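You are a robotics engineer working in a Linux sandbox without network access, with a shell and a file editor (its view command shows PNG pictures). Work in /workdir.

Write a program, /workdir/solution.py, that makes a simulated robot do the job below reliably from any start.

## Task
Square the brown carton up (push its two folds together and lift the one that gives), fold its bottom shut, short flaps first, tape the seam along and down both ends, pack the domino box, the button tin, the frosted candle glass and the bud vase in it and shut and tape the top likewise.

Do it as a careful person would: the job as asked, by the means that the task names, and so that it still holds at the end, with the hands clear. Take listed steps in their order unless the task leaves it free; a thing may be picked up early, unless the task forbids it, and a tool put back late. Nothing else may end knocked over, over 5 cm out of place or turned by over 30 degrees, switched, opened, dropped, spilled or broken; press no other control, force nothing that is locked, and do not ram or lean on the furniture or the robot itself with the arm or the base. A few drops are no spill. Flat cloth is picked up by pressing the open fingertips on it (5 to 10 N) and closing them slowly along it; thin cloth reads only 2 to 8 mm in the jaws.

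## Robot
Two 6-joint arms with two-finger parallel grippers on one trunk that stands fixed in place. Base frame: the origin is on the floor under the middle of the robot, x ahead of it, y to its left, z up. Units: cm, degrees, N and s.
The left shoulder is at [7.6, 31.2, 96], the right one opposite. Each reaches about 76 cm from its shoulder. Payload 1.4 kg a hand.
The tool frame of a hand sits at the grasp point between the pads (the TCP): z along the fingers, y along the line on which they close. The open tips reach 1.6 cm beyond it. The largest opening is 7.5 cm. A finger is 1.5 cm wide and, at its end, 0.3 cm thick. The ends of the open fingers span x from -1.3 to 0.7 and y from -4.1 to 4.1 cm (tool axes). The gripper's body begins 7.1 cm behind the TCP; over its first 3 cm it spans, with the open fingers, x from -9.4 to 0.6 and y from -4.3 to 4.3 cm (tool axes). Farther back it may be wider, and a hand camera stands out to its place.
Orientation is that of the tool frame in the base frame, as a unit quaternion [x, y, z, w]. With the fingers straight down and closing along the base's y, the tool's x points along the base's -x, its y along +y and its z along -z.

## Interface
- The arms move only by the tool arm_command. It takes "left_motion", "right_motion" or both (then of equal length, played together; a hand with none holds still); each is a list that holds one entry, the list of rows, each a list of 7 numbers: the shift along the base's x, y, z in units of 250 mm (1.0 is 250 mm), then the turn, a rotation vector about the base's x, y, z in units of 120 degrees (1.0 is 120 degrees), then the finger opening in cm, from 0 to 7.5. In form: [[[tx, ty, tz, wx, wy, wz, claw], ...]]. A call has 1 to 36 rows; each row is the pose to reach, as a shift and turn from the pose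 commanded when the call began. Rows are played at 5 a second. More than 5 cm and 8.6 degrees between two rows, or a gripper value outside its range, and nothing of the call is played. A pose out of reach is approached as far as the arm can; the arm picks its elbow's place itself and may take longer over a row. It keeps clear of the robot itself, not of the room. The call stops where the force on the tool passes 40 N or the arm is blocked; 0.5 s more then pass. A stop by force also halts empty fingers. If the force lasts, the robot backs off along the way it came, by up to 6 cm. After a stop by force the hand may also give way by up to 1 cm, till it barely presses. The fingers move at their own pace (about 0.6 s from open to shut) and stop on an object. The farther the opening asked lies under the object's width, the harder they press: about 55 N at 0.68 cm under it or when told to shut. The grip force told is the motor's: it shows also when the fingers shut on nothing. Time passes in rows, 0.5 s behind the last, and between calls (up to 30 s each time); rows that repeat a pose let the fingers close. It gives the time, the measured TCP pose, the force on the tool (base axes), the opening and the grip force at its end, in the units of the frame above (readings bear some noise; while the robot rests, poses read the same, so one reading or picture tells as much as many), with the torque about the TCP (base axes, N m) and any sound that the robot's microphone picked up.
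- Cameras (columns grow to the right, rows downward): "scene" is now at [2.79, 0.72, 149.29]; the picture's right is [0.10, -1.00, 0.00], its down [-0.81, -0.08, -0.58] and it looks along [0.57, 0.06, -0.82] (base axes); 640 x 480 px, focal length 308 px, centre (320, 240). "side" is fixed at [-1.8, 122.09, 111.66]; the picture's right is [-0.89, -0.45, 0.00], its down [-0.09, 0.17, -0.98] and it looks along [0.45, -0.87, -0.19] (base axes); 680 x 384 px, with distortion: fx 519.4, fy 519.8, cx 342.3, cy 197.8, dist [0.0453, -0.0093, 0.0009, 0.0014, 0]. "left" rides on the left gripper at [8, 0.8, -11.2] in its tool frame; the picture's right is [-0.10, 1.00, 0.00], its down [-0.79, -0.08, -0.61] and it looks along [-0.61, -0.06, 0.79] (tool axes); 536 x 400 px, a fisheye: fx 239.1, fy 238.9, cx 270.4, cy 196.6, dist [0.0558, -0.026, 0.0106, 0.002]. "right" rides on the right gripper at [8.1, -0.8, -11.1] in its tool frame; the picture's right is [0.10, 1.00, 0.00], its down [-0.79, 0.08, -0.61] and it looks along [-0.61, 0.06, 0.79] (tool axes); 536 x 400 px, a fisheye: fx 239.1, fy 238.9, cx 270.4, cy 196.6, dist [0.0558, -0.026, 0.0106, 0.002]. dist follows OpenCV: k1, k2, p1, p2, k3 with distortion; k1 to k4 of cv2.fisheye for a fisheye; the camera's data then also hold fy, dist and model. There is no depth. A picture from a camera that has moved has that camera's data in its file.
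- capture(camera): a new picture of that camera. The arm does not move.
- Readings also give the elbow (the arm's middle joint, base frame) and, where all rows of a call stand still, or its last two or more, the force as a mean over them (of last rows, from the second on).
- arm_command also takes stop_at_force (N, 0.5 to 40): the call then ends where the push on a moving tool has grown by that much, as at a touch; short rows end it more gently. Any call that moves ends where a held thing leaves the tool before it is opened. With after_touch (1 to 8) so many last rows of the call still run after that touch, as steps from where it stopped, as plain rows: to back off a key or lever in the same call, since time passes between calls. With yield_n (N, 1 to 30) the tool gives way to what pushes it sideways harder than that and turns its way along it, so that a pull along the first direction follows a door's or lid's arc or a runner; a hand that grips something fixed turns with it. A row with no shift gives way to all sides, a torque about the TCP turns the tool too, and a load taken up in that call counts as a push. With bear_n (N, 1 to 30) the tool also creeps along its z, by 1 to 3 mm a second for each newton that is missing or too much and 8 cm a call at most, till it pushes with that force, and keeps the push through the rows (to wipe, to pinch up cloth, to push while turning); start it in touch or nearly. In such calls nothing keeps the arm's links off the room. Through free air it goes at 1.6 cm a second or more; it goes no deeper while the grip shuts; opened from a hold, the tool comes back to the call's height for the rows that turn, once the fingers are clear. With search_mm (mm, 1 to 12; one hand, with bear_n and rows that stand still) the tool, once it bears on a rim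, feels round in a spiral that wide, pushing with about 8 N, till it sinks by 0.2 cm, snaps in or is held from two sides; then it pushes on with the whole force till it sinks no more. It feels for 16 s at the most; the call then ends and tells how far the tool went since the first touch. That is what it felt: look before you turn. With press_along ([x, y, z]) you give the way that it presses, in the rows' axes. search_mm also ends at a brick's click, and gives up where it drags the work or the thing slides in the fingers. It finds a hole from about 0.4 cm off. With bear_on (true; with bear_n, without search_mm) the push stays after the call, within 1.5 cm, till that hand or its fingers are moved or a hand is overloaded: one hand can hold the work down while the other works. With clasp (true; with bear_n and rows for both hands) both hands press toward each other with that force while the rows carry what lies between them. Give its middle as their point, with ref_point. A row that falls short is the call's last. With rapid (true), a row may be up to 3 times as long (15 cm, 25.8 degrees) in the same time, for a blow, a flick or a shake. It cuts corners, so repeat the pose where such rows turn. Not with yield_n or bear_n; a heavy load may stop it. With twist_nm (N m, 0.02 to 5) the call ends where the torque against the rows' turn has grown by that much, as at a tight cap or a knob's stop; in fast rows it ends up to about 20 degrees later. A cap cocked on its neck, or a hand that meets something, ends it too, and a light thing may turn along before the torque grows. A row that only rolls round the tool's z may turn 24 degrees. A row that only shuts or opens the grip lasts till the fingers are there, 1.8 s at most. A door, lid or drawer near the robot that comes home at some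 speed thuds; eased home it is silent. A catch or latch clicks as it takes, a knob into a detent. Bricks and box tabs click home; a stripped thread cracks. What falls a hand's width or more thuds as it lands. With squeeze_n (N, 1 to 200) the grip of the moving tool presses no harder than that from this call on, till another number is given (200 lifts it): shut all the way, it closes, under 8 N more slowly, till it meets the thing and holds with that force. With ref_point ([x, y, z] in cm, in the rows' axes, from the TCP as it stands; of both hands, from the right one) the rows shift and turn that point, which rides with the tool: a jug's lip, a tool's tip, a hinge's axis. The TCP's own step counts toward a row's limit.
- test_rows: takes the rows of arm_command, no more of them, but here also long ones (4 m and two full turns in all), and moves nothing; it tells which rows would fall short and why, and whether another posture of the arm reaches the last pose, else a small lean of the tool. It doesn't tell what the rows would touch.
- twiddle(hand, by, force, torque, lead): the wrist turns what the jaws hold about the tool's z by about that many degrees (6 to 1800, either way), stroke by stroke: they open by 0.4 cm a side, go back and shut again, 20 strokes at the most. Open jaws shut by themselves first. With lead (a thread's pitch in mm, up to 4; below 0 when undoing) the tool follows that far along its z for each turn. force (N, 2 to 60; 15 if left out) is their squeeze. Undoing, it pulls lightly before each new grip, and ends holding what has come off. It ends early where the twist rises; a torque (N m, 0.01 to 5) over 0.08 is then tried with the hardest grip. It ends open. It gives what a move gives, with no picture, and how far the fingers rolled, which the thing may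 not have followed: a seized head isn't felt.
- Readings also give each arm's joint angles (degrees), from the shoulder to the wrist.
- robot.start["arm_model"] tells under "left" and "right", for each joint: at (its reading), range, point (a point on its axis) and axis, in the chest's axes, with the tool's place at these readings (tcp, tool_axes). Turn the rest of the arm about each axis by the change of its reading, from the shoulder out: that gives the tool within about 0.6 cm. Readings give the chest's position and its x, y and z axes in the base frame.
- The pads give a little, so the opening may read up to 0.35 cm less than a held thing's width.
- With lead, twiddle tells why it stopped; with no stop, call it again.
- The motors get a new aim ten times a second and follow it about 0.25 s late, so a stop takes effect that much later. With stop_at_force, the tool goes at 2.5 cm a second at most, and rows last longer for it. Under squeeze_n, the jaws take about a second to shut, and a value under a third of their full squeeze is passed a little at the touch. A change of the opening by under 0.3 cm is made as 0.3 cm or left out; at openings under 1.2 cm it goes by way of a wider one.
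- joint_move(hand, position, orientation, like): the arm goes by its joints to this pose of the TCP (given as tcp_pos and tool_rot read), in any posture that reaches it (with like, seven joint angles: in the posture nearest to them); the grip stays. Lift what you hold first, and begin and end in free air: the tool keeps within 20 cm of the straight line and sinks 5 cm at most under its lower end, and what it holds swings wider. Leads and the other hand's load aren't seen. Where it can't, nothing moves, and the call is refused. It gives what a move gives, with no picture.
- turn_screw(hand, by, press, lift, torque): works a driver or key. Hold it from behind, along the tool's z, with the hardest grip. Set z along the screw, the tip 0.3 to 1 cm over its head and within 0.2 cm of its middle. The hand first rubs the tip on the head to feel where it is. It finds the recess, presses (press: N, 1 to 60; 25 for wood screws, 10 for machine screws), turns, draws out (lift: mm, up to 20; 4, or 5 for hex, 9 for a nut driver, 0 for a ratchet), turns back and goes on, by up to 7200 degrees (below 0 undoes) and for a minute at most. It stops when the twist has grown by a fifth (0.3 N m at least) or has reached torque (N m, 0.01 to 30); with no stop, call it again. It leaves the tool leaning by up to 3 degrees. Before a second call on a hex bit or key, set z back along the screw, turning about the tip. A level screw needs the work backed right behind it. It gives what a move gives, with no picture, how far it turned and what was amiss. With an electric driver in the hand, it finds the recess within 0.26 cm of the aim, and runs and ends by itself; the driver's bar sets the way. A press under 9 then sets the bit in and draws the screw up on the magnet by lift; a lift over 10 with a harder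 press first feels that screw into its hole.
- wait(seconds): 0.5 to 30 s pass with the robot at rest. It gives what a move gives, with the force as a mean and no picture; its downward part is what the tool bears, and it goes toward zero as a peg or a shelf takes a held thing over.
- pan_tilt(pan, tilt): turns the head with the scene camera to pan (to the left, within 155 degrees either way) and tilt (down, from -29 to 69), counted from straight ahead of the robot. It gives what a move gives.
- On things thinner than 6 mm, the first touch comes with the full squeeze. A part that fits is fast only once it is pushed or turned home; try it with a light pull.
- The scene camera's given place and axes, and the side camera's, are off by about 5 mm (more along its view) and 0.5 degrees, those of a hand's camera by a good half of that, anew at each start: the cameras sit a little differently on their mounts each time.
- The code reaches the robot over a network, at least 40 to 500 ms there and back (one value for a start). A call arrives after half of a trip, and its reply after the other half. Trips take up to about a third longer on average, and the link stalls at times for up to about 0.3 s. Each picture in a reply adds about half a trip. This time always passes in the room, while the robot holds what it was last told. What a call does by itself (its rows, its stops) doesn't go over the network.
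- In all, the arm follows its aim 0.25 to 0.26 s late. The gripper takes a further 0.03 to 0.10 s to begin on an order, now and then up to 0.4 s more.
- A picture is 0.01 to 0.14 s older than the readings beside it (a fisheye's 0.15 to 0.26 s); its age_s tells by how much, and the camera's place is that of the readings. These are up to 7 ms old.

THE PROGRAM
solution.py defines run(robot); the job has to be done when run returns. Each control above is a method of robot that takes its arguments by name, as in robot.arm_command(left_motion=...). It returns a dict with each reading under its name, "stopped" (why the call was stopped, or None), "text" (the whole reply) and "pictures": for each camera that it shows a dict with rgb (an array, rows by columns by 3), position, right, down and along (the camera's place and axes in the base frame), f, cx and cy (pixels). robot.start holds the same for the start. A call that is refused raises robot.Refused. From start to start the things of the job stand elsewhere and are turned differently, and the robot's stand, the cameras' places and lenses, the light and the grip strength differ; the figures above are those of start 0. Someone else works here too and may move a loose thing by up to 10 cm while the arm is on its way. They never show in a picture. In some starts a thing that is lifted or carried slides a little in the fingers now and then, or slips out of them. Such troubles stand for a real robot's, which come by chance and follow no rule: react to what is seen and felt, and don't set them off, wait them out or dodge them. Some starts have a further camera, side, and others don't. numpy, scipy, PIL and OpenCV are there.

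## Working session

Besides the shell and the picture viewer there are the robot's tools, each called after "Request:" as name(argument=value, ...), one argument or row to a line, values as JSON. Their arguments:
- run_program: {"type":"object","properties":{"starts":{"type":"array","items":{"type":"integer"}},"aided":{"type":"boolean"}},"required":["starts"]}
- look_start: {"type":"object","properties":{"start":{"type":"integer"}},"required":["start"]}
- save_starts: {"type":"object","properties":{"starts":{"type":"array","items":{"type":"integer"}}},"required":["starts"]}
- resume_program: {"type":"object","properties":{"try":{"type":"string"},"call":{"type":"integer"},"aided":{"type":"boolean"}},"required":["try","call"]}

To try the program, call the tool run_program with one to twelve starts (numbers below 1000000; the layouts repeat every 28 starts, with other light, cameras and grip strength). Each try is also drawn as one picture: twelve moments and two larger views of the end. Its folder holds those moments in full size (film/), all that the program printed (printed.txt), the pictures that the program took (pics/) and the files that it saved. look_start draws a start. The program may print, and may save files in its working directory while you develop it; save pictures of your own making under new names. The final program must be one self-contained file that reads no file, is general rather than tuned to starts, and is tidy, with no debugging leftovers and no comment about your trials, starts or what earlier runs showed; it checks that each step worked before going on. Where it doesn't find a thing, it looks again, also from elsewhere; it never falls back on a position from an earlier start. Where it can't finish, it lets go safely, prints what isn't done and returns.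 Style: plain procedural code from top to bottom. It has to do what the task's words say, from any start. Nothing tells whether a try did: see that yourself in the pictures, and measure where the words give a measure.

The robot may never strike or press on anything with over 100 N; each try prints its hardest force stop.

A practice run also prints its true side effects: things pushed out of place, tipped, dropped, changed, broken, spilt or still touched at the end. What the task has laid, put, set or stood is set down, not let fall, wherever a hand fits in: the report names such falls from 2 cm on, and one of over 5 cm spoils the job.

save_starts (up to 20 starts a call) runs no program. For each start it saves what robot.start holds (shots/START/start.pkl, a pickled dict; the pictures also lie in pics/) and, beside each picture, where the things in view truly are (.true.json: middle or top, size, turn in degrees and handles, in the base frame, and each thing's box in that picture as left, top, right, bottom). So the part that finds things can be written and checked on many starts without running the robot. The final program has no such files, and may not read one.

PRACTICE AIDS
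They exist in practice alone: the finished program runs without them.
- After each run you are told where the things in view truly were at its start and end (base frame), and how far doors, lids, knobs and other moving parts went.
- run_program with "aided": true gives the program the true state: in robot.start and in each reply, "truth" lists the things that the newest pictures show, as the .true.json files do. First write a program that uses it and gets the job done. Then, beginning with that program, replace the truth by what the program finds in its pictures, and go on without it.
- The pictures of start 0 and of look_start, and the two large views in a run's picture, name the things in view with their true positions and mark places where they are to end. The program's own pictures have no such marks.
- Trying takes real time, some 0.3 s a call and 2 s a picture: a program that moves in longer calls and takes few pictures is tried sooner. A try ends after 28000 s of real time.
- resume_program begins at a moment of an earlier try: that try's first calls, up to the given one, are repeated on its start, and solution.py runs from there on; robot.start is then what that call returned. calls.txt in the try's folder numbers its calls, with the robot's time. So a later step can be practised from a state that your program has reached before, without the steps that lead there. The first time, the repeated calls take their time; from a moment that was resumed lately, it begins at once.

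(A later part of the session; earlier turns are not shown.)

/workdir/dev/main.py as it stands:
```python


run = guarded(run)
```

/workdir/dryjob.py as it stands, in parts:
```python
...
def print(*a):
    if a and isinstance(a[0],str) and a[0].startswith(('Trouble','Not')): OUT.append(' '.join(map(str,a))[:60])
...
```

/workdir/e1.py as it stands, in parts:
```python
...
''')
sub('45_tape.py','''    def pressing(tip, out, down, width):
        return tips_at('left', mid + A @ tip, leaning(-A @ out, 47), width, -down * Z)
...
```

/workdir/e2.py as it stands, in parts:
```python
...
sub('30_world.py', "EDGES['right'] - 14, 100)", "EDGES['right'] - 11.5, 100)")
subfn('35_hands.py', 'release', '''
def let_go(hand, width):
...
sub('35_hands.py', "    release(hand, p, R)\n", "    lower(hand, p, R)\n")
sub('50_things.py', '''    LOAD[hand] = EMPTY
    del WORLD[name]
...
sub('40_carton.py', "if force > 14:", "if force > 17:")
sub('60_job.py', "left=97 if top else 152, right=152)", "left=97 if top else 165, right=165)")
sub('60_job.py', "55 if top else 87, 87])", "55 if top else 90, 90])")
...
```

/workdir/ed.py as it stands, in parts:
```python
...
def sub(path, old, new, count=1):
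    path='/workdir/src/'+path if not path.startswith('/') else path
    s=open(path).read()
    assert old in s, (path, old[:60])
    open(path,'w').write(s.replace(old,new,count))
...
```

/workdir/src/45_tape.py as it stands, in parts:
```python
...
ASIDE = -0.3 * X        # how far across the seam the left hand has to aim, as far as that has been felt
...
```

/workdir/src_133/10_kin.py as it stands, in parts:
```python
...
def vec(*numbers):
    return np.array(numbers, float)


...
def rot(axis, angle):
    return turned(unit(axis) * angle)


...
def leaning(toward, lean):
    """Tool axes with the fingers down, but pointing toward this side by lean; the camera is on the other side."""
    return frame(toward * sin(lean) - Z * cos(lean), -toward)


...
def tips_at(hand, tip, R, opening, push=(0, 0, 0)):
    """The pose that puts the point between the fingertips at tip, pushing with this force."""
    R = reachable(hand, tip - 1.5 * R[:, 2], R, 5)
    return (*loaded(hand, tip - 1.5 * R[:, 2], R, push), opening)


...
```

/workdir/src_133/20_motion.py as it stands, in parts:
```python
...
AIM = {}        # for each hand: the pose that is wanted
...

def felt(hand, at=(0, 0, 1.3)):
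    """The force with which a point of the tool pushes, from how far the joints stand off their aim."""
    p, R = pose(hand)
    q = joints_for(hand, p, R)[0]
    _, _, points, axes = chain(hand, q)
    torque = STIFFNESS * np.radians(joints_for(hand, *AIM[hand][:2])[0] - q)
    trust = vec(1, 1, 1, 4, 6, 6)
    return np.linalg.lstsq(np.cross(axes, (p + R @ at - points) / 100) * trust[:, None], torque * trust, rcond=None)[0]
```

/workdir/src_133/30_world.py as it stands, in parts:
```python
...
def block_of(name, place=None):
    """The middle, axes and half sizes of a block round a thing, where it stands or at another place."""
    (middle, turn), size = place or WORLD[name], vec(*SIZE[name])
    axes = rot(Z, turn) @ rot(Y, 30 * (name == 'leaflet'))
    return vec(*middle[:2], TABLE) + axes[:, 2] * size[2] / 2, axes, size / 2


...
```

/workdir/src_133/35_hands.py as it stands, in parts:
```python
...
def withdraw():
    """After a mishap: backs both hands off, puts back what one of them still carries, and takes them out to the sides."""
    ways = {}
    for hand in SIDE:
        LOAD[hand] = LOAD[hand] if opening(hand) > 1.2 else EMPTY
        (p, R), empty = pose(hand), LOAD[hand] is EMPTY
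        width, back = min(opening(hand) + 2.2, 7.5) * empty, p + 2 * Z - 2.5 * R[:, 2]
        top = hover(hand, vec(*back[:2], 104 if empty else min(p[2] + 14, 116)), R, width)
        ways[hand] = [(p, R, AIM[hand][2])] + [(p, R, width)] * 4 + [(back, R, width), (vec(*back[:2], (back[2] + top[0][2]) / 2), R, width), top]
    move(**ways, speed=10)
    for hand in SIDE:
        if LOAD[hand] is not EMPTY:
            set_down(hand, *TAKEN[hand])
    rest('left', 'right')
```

```bash
cd /workdir && sed -n 1340,1350p solution.py; echo ...; sed -n 1368,1415p solution.py; echo ...; sed -n 1465,1660p solution.py; echo ...; sed -n 1885,1920p solution.py; cat > unused.py <<'EOF'
import ast,sys
src=open(sys.argv[1]).read(); t=ast.parse(src)
loads={n.id for n in ast.walk(t) if isinstance(n,ast.Name) and isinstance(n.ctx,ast.Load)}
import builtins
defs=set()
for n in t.body:
    if isinstance(n,(ast.FunctionDef,ast.ClassDef)):
        defs.add(n.name)
        if n.name not in loads: print('unused def',n.name)
    elif isinstance(n,ast.Assign):
        for x in ast.walk(n.targets[0]):
            if isinstance(x,ast.Name):
                defs.add(x.id)
                if x.id not in loads: print('unused global',x.id)
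    elif isinstance(n,(ast.Import,ast.ImportFrom)):
        for a in n.names:
            defs.add(a.asname or a.name)
            if (a.asname or a.name) not in loads: print('unused import',a.name)
for f in t.body:
    if isinstance(f,ast.FunctionDef):
        L={n.id for n in ast.walk(f) if isinstance(n,ast.Name) and isinstance(n.ctx,ast.Load)}
        S={n.id for n in ast.walk(f) if isinstance(n,ast.Name) and isinstance(n.ctx,ast.Store)}|{a.arg for n in ast.walk(f) if isinstance(n,ast.arguments) for a in n.args+n.kwonlyargs+[x for x in (n.vararg,n.kwarg) if x]}|{n.name for n in ast.walk(f) if isinstance(n,ast.FunctionDef) and n is not f}|{n.name for n in ast.walk(f) if isinstance(n,ast.ExceptHandler) and n.name}
        if S-L-{'_'}: print(f.name,'unused',S-L-{'_'})
        U=L-S-defs-set(dir(builtins))
        if U: print(f.name,'UNDEFINED',U)
print('long lines',[(i+1,len(l)) for i,l in enumerate(src.split('\n')) if len(l)>135])
EOF
python unused.py solution.py; grep -n "truth\|print(" solution.py
```

```text
def bare(camera, mid, A, line):
    """How many cm of a line on the carton, with a point every half cm, show no tape."""
    pic = picture(camera)
    spots = mid + (np.array(line)[:, None] + np.arange(-1.0, 1.1, 0.5)[:, None] * X) @ A.T
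    tape = sample(likeness(pic['tints'], 'orange'), project(pic, spots))
    return 0.5 * (tape.mean(1) < 0.3).sum()


def taped(mid, A):
...
    The stroke is added to strokes once the far end is taped. Before each edge the push is taken off, or the soft
    arm would fling the roller over it."""
    roller = ROLLER.copy()  # where the roller truly is in the gun's axes, as far as that has been seen and felt
    trim = np.zeros(3)      # how much farther the arm has to be sent to get it to a spot
    sounds = []

    def go(along, up, tilt, ahead=0.0, down=0.0, free=(0, 0)):
        spot, droop = vec(0, along, up), 3 * (roller - ROLLER)[1]
        sounds.append(move(right=gun_at(mid, A, spot + trim, tilt + droop, ahead, down, roller), speed=5, turn=20))
        at = A.T @ (on_gun(roller) - mid)
        trim[:] = np.clip(trim + np.clip(spot - at, -2, 2) * vec(0.4, *free), -2.5, 2.5)
        if abs(at[0]) > 3 or (down > 3 and (at[2] < 4 or at[1] < along - 2.5)):
            raise Trouble('the roller has left the seam')
        return at

    def truly_off(by):
        roller[:] += WORKING[1] @ pose('right')[1].T @ A @ by

    def astride_seam(along, up, down, width, lean, ahead=0.0):
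        return tips_at('left', mid + A @ (ASIDE + vec(0, along, up)), leaning(-A @ rot(Z, -24) @ Y, lean), width, ahead * A[:, 1] - down * Z)

    def beside_seam(across, up, down, lean, ahead=0.0):
        return tips_at('left', mid + A @ vec(across, -2, up), leaning(-A[:, 0], lean), 6, ahead * A[:, 1] - down * Z)

    # Shut the flaps, and see where the carton and the roller have got to.
    move(left=swing('left', astride_seam(5.5, 16, 0, 7.5, 34)))
    move(left=[astride_seam(5.5, *step) for step in ((9.5, 0, 7.5, 34), (7.5, 10, 7.5, 34), (6, 16, 6, 34), (6, 18, 5.5, 34, -1.5))], speed=6)
    across, _, up = A.T @ (fingertips('left') - mid) - ASIDE
    move(right=swing('right', gun_at(mid, A, vec(-14, -12, 12), 72)), speed=12, turn=30)
    move(right=gun_at(mid, A, vec(-8.5, -12, 9), 77), speed=5)
    call('wait', seconds=1)
    pic = picture('scene')
    _, shows, numbers = fit_carton(pic, vec(*carton_numbers()[:4], 90, 90, 90, 90))
    if shows < 0.2 or (not strokes and (abs(across) > 2.2 or up < 3.8 or numbers[4:6].min() < 62)):
        ASIDE[0] = np.clip(ASIDE[0] - np.clip(across, -1, 1), -2.3, 1.7)
        raise Trouble('the flaps do not lie shut')
    expect(mid=numbers[:2], turn=numbers[2], flaps=[90, 90, 90, 90])
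    mid, A = vec(*numbers[:2], mid[2]), rot(Z, numbers[2])
    truly_off(roller_astray(pic, A) - (0.25, -0.5, 1.0)[len(strokes) % 3] * X)

    # The far end. Fresh tape is heard to rip off the roll; if it is not, the roller is too far to one side.
    go(-15, 8, 78)
    for dodge in (0, 1.1, -2.2):
        truly_off(dodge * X)
        go(-14.5, 0.4, 84)
        go(-14.5, -0.8, 84, free=(0, 0.6))
        sounds.clear()
        at, up = go(-12.6, -0.8, 84, 7), -0.8
...
# ---------------------------------------------------------------- the things to pack

def footprint(name):
    """Balls that cover a thing's foot."""
    (middle, axes, half) = block_of(name)
    return np.array([(*(middle + f * (half[0] - half[1] + 0.6) * axes[:, 0])[:2], TABLE, half[1]) for f in (-1, 0, 1)])


def grasp_pose(name, place, hold):
    """The hand's pose for a hold (way round, lean, way beyond the middle, skew, slant) of a thing at a place."""
    (middle, turn), (way, lean, beyond, skew, slant) = place, hold
    along = rot(Z, turn + way) @ X
    p = vec(*middle[:2], TABLE + grip_for(name)['height'] + abs(slant) / 35) + beyond * along
    return p, rot(along, slant) @ leaning(rot(Z, skew) @ along, lean)


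def around(name, later=False):
    """The blocks that stand around a thing: now, or later when its turn to be packed has come."""
    gone = ['carton', 'tape gun'] + list(THINGS)[:list(THINGS).index(name)] if later else []
    come = [(vec(*PLACES['packing'], TABLE), np.eye(3), vec(9, 12.5, 18)), block_of('tape gun', PLACES['gun ready'])] if later else []
    return [block for other in WORLD if other not in gone + [name] for block in blocks_of(other)] + come + [side_wall()]


def ease(hand, p, R, blocks, width=7.5):
    """How much room, in cm, a pose leaves to the joints' ends and to everything around."""
    joints = min(room(hand, p, R), room(hand, p + 5 * Z, R) + 4) / 4
    if joints < 0.5:
        return joints - 5
    fist = hand_balls(hand, p, R, width)
    balls = np.vstack([fist, arm_balls(hand, p, R)])
    gaps = [gap_to_block(balls, *block) for block in blocks]
    return min(2.5, joints, *gaps, (balls[:, 2] - balls[:, 3]).min() - TABLE + 1, gap_to_trunk(fist))


def best_holds(hand, name, place, holds, blocks):
    """The holds that will do, each behind its worth and its hand, the best first."""
    rated = [(ease(hand, *grasp_pose(name, place, hold), blocks), hold) for hold in holds]
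    return sorted(((gap - abs(hold[1] - 35) / 100 - abs(hold[2]) / 20 - abs(hold[3]) / 15 - abs(hold[4]) / 8, hand, hold)
                   for gap, hold in rated if gap > 1), reverse=True)


def packing_holds(name, later=False):
    thing, found = grip_for(name), []
    for hand, (beyond, _, _) in thing['hands'].items():
        turns = itertools.product(range(-90, 91, 10), [0]) if is_round(name) else itertools.product((0, 180), (0, -12, 12))
        found += best_holds(hand, name, WORLD[name], [(way, thing['lean'], beyond, skew, 0) for way, skew in turns], around(name, later))
    return sorted(found, reverse=True)


def any_holds(hand, name, place, blocks):
    end = SIZE[name][0] / 2 - 2
    if is_round(name):
        holds = itertools.product(range(-90, 91, 15), (20, 35, 45, 52, 60), [0], [0], [0])
    else:
        holds = itertools.product((0, 180), (0, 15, 30, 42, 52), (0, -end, end), (0, -12, 12, -22, 22), (0, -14, 14))
    return best_holds(hand, name, place, holds, blocks)


def free_spots(name, zones):
    """Spots on the table that are clear of the zones and of all else, with their distance from the nearest."""
    blocks = zones + around(name) + [block_of('tape gun')]
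    spots = []
    for x, y in itertools.product(np.arange(27, 70, 2.0), np.arange(-56, 57, 2.0)):
        ball = vec(x, y, TABLE + 0.5, SIZE[name][0] / 2)[None]
        gap = min(*(gap_to_block(ball, *block) for block in blocks), inside_table(ball[0]) - ball[0, 3] - 0.5)
        if gap > 1.4 and min(np.hypot(x - 6, y - 30), np.hypot(x - 6, y + 30)) < 63:
            spots.append((min(gap, 6) - 4 * (gap < 2), vec(x, y)))
    return spots


def plan_shift(name, zones, handy_only):
    """A hand, a hold and a new place for a thing; if may be, one where it can be taken for packing."""
    thing, plans = grip_for(name), []
    spots, now, later = free_spots(name, zones), around(name), around(name, True)
    for hand in SIDE:
        holds, packer = any_holds(hand, name, WORLD[name], now), hand if hand in thing['hands'] else OTHER[hand]
        for (worth, _, hold), (gap, spot) in itertools.product(holds[:1] + holds[1:9:3], spots):
            outward = bearing(spot - vec(6, 30 * SIDE[packer]))
            for swivel in (0, -25, 25):
                place = (spot, outward + swivel - hold[0])
                there = ease(hand, *grasp_pose(name, place, (*hold[:3], 0, 0)), now)
                if there > 1.2:
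                    handy = ease(packer, *grasp_pose(name, place, (hold[0], thing['lean'], thing['hands'][packer][0], 0, 0)), later)
                    far = np.linalg.norm(spot - WORLD[name][0][:2])
                    use = min(handy, 2) if handy > 1.5 else -np.linalg.norm(spot - vec(6, 30 * SIDE[packer])) / 3
                    if handy > 1.5 or not handy_only:
                        plans.append((worth + there + use + gap / 3 - far / 40 - abs(swivel) / 100, hand, hold, place))
    return max(plans, key=lambda plan: plan[0])[1:] if plans else None


def shift(name, zones, handy_only=False):
    """Puts a thing where it is out of the zones and handy. Tells whether there was a way to take hold of it."""
    plan = plan_shift(name, zones, handy_only)
    if plan:
        hand, hold, place = plan
        take(hand, name, *grasp_pose(name, WORLD[name], hold))
        rise(hand, 0)
        set_down(hand, *grasp_pose(name, place, (*hold[:3], 0, 0)))
        WORLD[name] = (place[0], 0 if is_round(name) else place[1])
        rest(hand)
    return bool(plan)


def plan_draw(name):
    """A hand, its axes (with an outer pad down) and a way along which to draw a flat thing to where it can be gripped."""
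    (middle, turn), blocks, plans = WORLD[name], around(name), []
    top = vec(*middle[:2], TABLE + SIZE[name][2])
    for heading in range(75, 286, 15):
        for far in range(2, 25, 2):
            way = far * rot(Z, heading) @ X
            if min(gap_to_block(footprint(name) + vec(*way, 0), *block) for block in blocks) < 0.9:
                break
            holds = [any_holds(hand, name, (top + way, turn), blocks)[:1] for hand in SIDE] if far % 4 == 0 else []
            plans += [(worth - far / 8, way) for found in holds for worth, *_ in found]
    for _, way in sorted(plans, key=lambda plan: -plan[0]):
        poses = []
        for hand, lean, roll in itertools.product(SIDE, (35, 45, 55), (-90, 90)):
            R = leaning(unit(top - vec(6, 30 * SIDE[hand], top[2])), lean) @ rot(Z, roll)
            poses.append((min(ease(hand, top + f * way - 1.5 * R[:, 2], R, blocks, 0) for f in (0, 0.5, 1)) - lean / 200, hand, R))
        gap, hand, R = max(poses, key=lambda one: one[0])
        if gap > 1:
            return hand, R, way
    return None


def draw_nearer(name):
    """Presses on a flat thing that cannot be gripped where it lies, and slides it over the table."""
    plan = None if is_round(name) else plan_draw(name)
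    if plan:
        hand, R, way = plan
        top = vec(*WORLD[name][0][:2], TABLE + SIZE[name][2])

        def on(f, up, down=0.0):
            return tips_at(hand, top + f * way + up * Z, R, 0, down * (0.4 * unit(way) * (f > 0) - Z))
        move(**{hand: swing(hand, hover(hand, *on(0, 0))) + [on(0, 7), on(0, 2)]})
        move(**{hand: on(0, 0, 4)}, speed=3)
        move(**{hand: [on(0.1, 0, 4), on(1, 0, 4)]}, speed=5)
        move(**{hand: on(1, 1)}, speed=8)
        rise(hand, 0)
        rest(hand)
        WORLD[name] = (top + way, WORLD[name][1])
    return bool(plan)


def free_up(name, zones):
    """For a thing that no hand can grip: moves off its nearest neighbour, or else slides it to a better place."""
    middle = WORLD[name][0][:2]
    if any(any_holds(hand, name, WORLD[name], around(name)) for hand in SIDE):
        return False
    near = (vec(*middle, TABLE) - 3 * X, np.eye(3), vec(14, 14, 5))
    apart = sorted((np.linalg.norm(WORLD[other][0][:2] - middle), other) for other in THINGS if other in WORLD and other != name)
    return any(shift(other, zones + [near]) for far, other in apart if far < 13) or draw_nearer(name)


def put_in(hand, name, mid, A):
    """Sets the thing in the hand down in the carton, close to the wall; where it lands on something, closer still.

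    The hand goes in and out through the middle of the opening."""
    thing = grip_for(name)
    _, across, along = thing['hands'][hand]
    closer = 1.2 * A @ unit(vec(across, along * is_round(name), 0))
    ahead, width = -SIDE[hand] * A[:, 1], opening(hand) + 0.9
    slant = rot(A[:, 1], -np.sign(across) * 12)
    R = slant @ leaning(ahead, thing['lean'])
    p = vec(*mid[:2], TABLE + 1.15 + thing['height']) + A @ vec(across, along, 0)
    entry = vec(*mid[:2], p[2]) + (2.2 + thing['lean'] / 12) * ahead + 0.35 * across * A[:, 0]
    top = vec(*entry[:2], TABLE + 19.5 + thing['height'])
    move(**{hand: swing(hand, (top + 2 * Z, R, 0)) + [(top, R, 0)]}, speed=15)
    move(**{hand: [(entry + 12 * Z, R, 0), (entry + 6 * Z, R, 0), (p + 4 * Z, R, 0)]}, speed=8)
    for _ in range(3):
        move(**{hand: (p - 0.7 * Z, R, 0)}, speed=4)
        if pose(hand)[0][2] < p[2] + (4 if has_toppled(name) else 1.7):
            break
        move(**{hand: [(p + 4.7 * Z, R, 0), (p + 4.7 * Z + closer, R, 0)]}, speed=6)
        p = p + closer
    else:
        move(**{hand: [(entry + 7 * Z, R, 0), (top, R, 0)]}, speed=8)
        raise Trouble(f'the {name} does not go down to the bottom of the carton')
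    del WORLD[name]
    PACKED.append(name)
    let_go(hand, width)
    move(**{hand: [(p + 3.5 * slant[:, 2], R, width), (entry + 7 * Z, R, width), (top, R, width)]}, speed=8)


# ---------------------------------------------------------------- the job

def choose_places():
    """Places for the work on the carton: within both arms' reach, on the table, and clear of the shakers."""
    (ahead, beside), flat, nearest = WORLD['tall shaker'][0][:2], CARTON['mid'], EDGES['near']
    folding = vec(max(42.0, nearest + 9.5), min(-3.5, beside - 21))
    PLACES.update(flat=vec(np.clip(flat[0], max(43.5, nearest + 11.5), np.clip(nearest + 28, 45, 48)), beside - 34.5, TABLE),
                  folding=folding, packing=vec(max(43.0, folding[0]), folding[1]))
    for end, least, across in (('bottom', 46.0, min(0.0, beside - np.interp(ahead, (33, 39), (30.5, 20)))), ('top', nearest + 13, min(2.0, beside - 20))):
        PLACES[end] = vec(max(least, 6 + np.sqrt(49 ** 2 - (across + 30) ** 2)), across)


...
                return True
        except Trouble as trouble:
            print('Trouble:', trouble)
            mishap = True
    return False


def run(robot):
    begin(robot)
    widths = itertools.cycle(((0.4, 1.3), (0.4, 1.05), (0.4, 1.55), (0.0, 1.3), (0.7, 1.3)))
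    work = [('finding the carton', 3, survey),
            ('calibrating the arms', 3, calibrate),
            ('finding the things', 3, lay_out),
            ('laying the tape gun aside', 8, move_gun, 'gun aside'),
            ('making room', 12, make_room),
            ('sliding the flat carton into place', 8, place_flat),
            *[(f'laying the {name} ready', 6, prepare, name) for name in THINGS],
            ('making room', 6, make_room),
            ('squaring the carton up', 14, open_carton, widths),
            ('folding the short bottom flaps', 10, shut_short_flaps, []),
            ('folding the long bottom flaps', 10, shut_long_flaps, []),
            ('taping the bottom', 15, seal, []),
            ('turning the carton over', 11, turn_over),
            *[(f'packing the {name}', 9, pack, name) for name in THINGS],
            ('folding the short top flaps', 12, shut_short_flaps, []),
            ('folding the long top flaps', 10, shut_long_flaps, []),
            ('taping the top', 15, seal, [])]
    while work and insist(*work[0][1:]):
        del work[0]
    undone = [task[0] for task in work]
    if not insist(8, move_gun, 'gun home'):
        undone.append('putting the tape gun back')
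    print('Not done: ' + ', '.join(undone) if undone else 'The carton is packed and taped shut.')
unused def felt
unused def run
long lines [(463, 140), (531, 138), (617, 138), (944, 146), (1387, 141), (1394, 142), (1510, 137), (1657, 154), (1679, 138), (1834, 143)]
1467:def footprint(name):
1575:            if min(gap_to_block(footprint(name) + vec(*way, 0), *block) for block in blocks) < 0.9:
1722:    in_the_way = [name for name in THINGS if min(gap_to_block(footprint(name), *zone) for zone in zones) < 0.6]
1887:            print('Trouble:', trouble)
1917:    print('Not done: ' + ', '.join(undone) if undone else 'The carton is packed and taped shut.')
```

```bash
cd /workdir && grep -n "felt(" -r dev src | head; cat > e_tmp.py <<'EOF'
from ed import *
import re
s=open('src/20_motion.py').read()
i=s.index('def felt(')
open('dev/felt.txt','w').write(s[i:])
open('src/20_motion.py','w').write(s[:i].rstrip('\n')+'\n')
sub('60_job.py', """    for end, least, across in (('bottom', 46.0, min(0.0, beside - np.interp(ahead, (33, 39), (30.5, 20)))), ('top', nearest + 13, min(2.0, beside - 20))):
""", """    for end, least, across in (('bottom', 46.0, min(0.0, beside - np.interp(ahead, (33, 39), (30.5, 20)))),
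                               ('top', nearest + 13, min(2.0, beside - 20))):
""")
sub('35_hands.py', """        ways[hand] = [(p, R, AIM[hand][2])] + [(p, R, width)] * 4 + [(back, R, width), (vec(*back[:2], (back[2] + top[0][2]) / 2), R, width), top]
""", """        halfway = vec(*back[:2], (back[2] + top[0][2]) / 2)
        ways[hand] = [(p, R, AIM[hand][2])] + [(p, R, width)] * 4 + [(back, R, width), (halfway, R, width), top]
""")
sub('45_tape.py', """        return tips_at('left', mid + A @ (ASIDE + vec(0, along, up)), leaning(-A @ rot(Z, -24) @ Y, lean), width, ahead * A[:, 1] - down * Z)
""", """        R = leaning(-A @ rot(Z, -24) @ Y, lean)
        return tips_at('left', mid + A @ (ASIDE + vec(0, along, up)), R, width, ahead * A[:, 1] - down * Z)
""")
sub('45_tape.py', """((9.5, 0, 7.5, 34), (7.5, 10, 7.5, 34), (6, 16, 6, 34), (6, 18, 5.5, 34, -1.5))], speed=6)""", """((9.5, 0, 7.5, 34), (7.5, 10, 7.5, 34), (6, 16, 6, 34),
                                                     (6, 18, 5.5, 34, -1.5))], speed=6)""")
sub('50_things.py', "    (middle, axes, half) = block_of(name)", "    middle, axes, half = block_of(name)")
EOF
python e_tmp.py; tail -5 dev/felt.txt; cat build.py; ls dev
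```

```text
dev/e2.py:37:        print('heights', (pose('left')[0][2] - zl).round(2), (pose('right')[0][2] - zr).round(2), felt('left').round(0), felt('right').round(0))
dev/mot.py:146:def felt(hand, at=(0, 0, 1.3)):
dev/st4.py:19:    print('REP', tag, G['last']['time'], m.round(1), rotvec(Q).round(0), *tips, felt('left').round(0), felt('right').round(0))
dev/e4.py:19:        w1 = wall(); f = felt('right').round(1)
dev/e12.py:18:        move(right=[at(a) for a in np.arange(60, top + 1, 6)], speed=8); angles(); print(felt('right').round(1))
dev/st3.py:40:        print('   to', inward, up, 'at', (far - d @ A @ out).round(1), (d[2] - high).round(1), 'back', ((mid - tip_of(other)) @ A @ out - far).round(1), felt(hand).round(1)); angles()
dev/x1.py:21:        print('VAR', lean, 'true lean', np.degrees(np.arccos(-R[2, 2])), 'roll', np.degrees(np.arcsin(R[2, 1])), 'F', A.T @ felt('left'), 'tips', A.T @ (l0 - m0))
dev/x1.py:25:            print('  ff', s * ff, 'FL', (A.T @ felt('left')).round(1), 'box', A.T @ (m - m0), 'Ltip', A.T @ (fingertips('left') - l0))
dev/hooks_old.py:41:                s += ' | %s %s e%s r%s F%s g%.2f' % (h[0].upper(), p, p - AIM[h][0], rotvec(R @ AIM[h][1].T).round(0), felt(h).round(0), opening(h))
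dev/e8.py:14:        move(left=[(tip(a), R, 0) for a in np.linspace(0, top, 6)], speed=5); angles(); print(felt('left').round(1))
    q = joints_for(hand, p, R)[0]
    _, _, points, axes = chain(hand, q)
    torque = STIFFNESS * np.radians(joints_for(hand, *AIM[hand][:2])[0] - q)
    trust = vec(1, 1, 1, 4, 6, 6)
    return np.linalg.lstsq(np.cross(axes, (p + R @ at - points) / 100) * trust[:, None], torque * trust, rcond=None)[0]
"""build.py main.py [run call]...: solution.py = src + hooks + dev overrides + main; build.py final: src without dev calls."""
import sys, glob, pickle, base64, os, zlib, re
src = ''.join(open(f).read() for f in sorted(glob.glob('/workdir/src/*.py')))
if sys.argv[1] != 'final':
    res = []
    for run, n in zip(sys.argv[2::2], sys.argv[3::2]):
        d = '/workdir/runs/' + run
        d = d if os.path.isdir(d) else sorted(glob.glob(d + '*'))[0]
        f = open(d + '/rec.pkl', 'rb'); hit = None
        while True:
            try: e = pickle.load(f)
            except EOFError: break
            if e['n'] == int(n): hit = e
        assert hit, 'no such call'
        key = list(hit['r']['left_tcp_pos']) + list(hit['r']['right_tcp_pos']) + [hit['r']['time']]
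        res.append((key, base64.b64encode(zlib.compress(pickle.dumps({k: hit[k] for k in ('n', 'aim', 'truth', 'state') if k in hit}))).decode()))
    src += open('/workdir/dev/hooks.py').read() + '\nRESUME = %r\n' % res + ''.join(open(f).read() for f in os.environ.get('EXTRA', '').split()) + open(sys.argv[1]).read()
else:
    out = []
    for line in src.split('\n'):
        s = line.strip()
        if re.match(r'(angles|body|tell|mark|roll_log|snap)\(', s) or (s.startswith('print(') and not re.match(r"print\('(Trouble|Not done)", s)):
            continue
        line = re.sub(r'; (angles|body|tell|mark|snap|print)\(.*\)$', '', line).replace('dev_begin', 'begin')
        out.append(line)
    src = '\n'.join(out)
    assert not re.search(r'\b(angles|body|tell|mark|roll_log|snap)\(', src)
open(os.environ.get('OUT', '/workdir/solution.py'), 'w').write(src)
compile(src, 'solution.py', 'exec')
cal.py
cam.py
coll.py
e1.py
e10.py
e11.py
e12.py
e13.py
e14.py
e15.py
e16.py
e2.py
e3.py
e4.py
e5.py
e6.py
e7.py
e8.py
e9.py
ends.py
felt.txt
ff.py
gun0.py
hooks.py
hooks_old.py
kin.py
m20.py
main.py
map1.py
map2.py
map3.py
mot.py
q1.py
q2.py
sq.py
st1.py
st2.py
st3.py
st4.py
x1.py
```

```bash
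cd /workdir && (printf '\n\n'; cat dev/felt.txt) >> dev/hooks.py && python build.py final && python unused.py solution.py && sed -n 334,346p solution.py && rm -rf src_133 && cp -r src src_133 && cp solution.py final_133.py && df -h /workdir | tail -1
```

```text
unused def run
long lines [(453, 140), (521, 138), (607, 138), (1503, 137), (1673, 138), (1828, 143)]


def shifted(hand, by, width=None):
    p, R, g = AIM[hand]
    return p + by, R, g if width is None else width


# ---------------------------------------------------------------- what stands on the table

SIZE = {
    'domino box': (11.0, 5.0, 3.4), 'button tin': (8.5, 5.2, 3.4), 'frosted candle glass': (5.4, 5.4, 6.4),
    'bud vase': (4.8, 4.8, 7.2), 'tape gun': (30.7, 12.5, 5.8), 'tall shaker': (7.6, 3.9, 9.5),
    'short shaker': (6.0, 3.9, 5.5), 'leaflet': (1.0, 42.0, 29.7),
/dev/vda        252G  3.8G   78G   5% /
```

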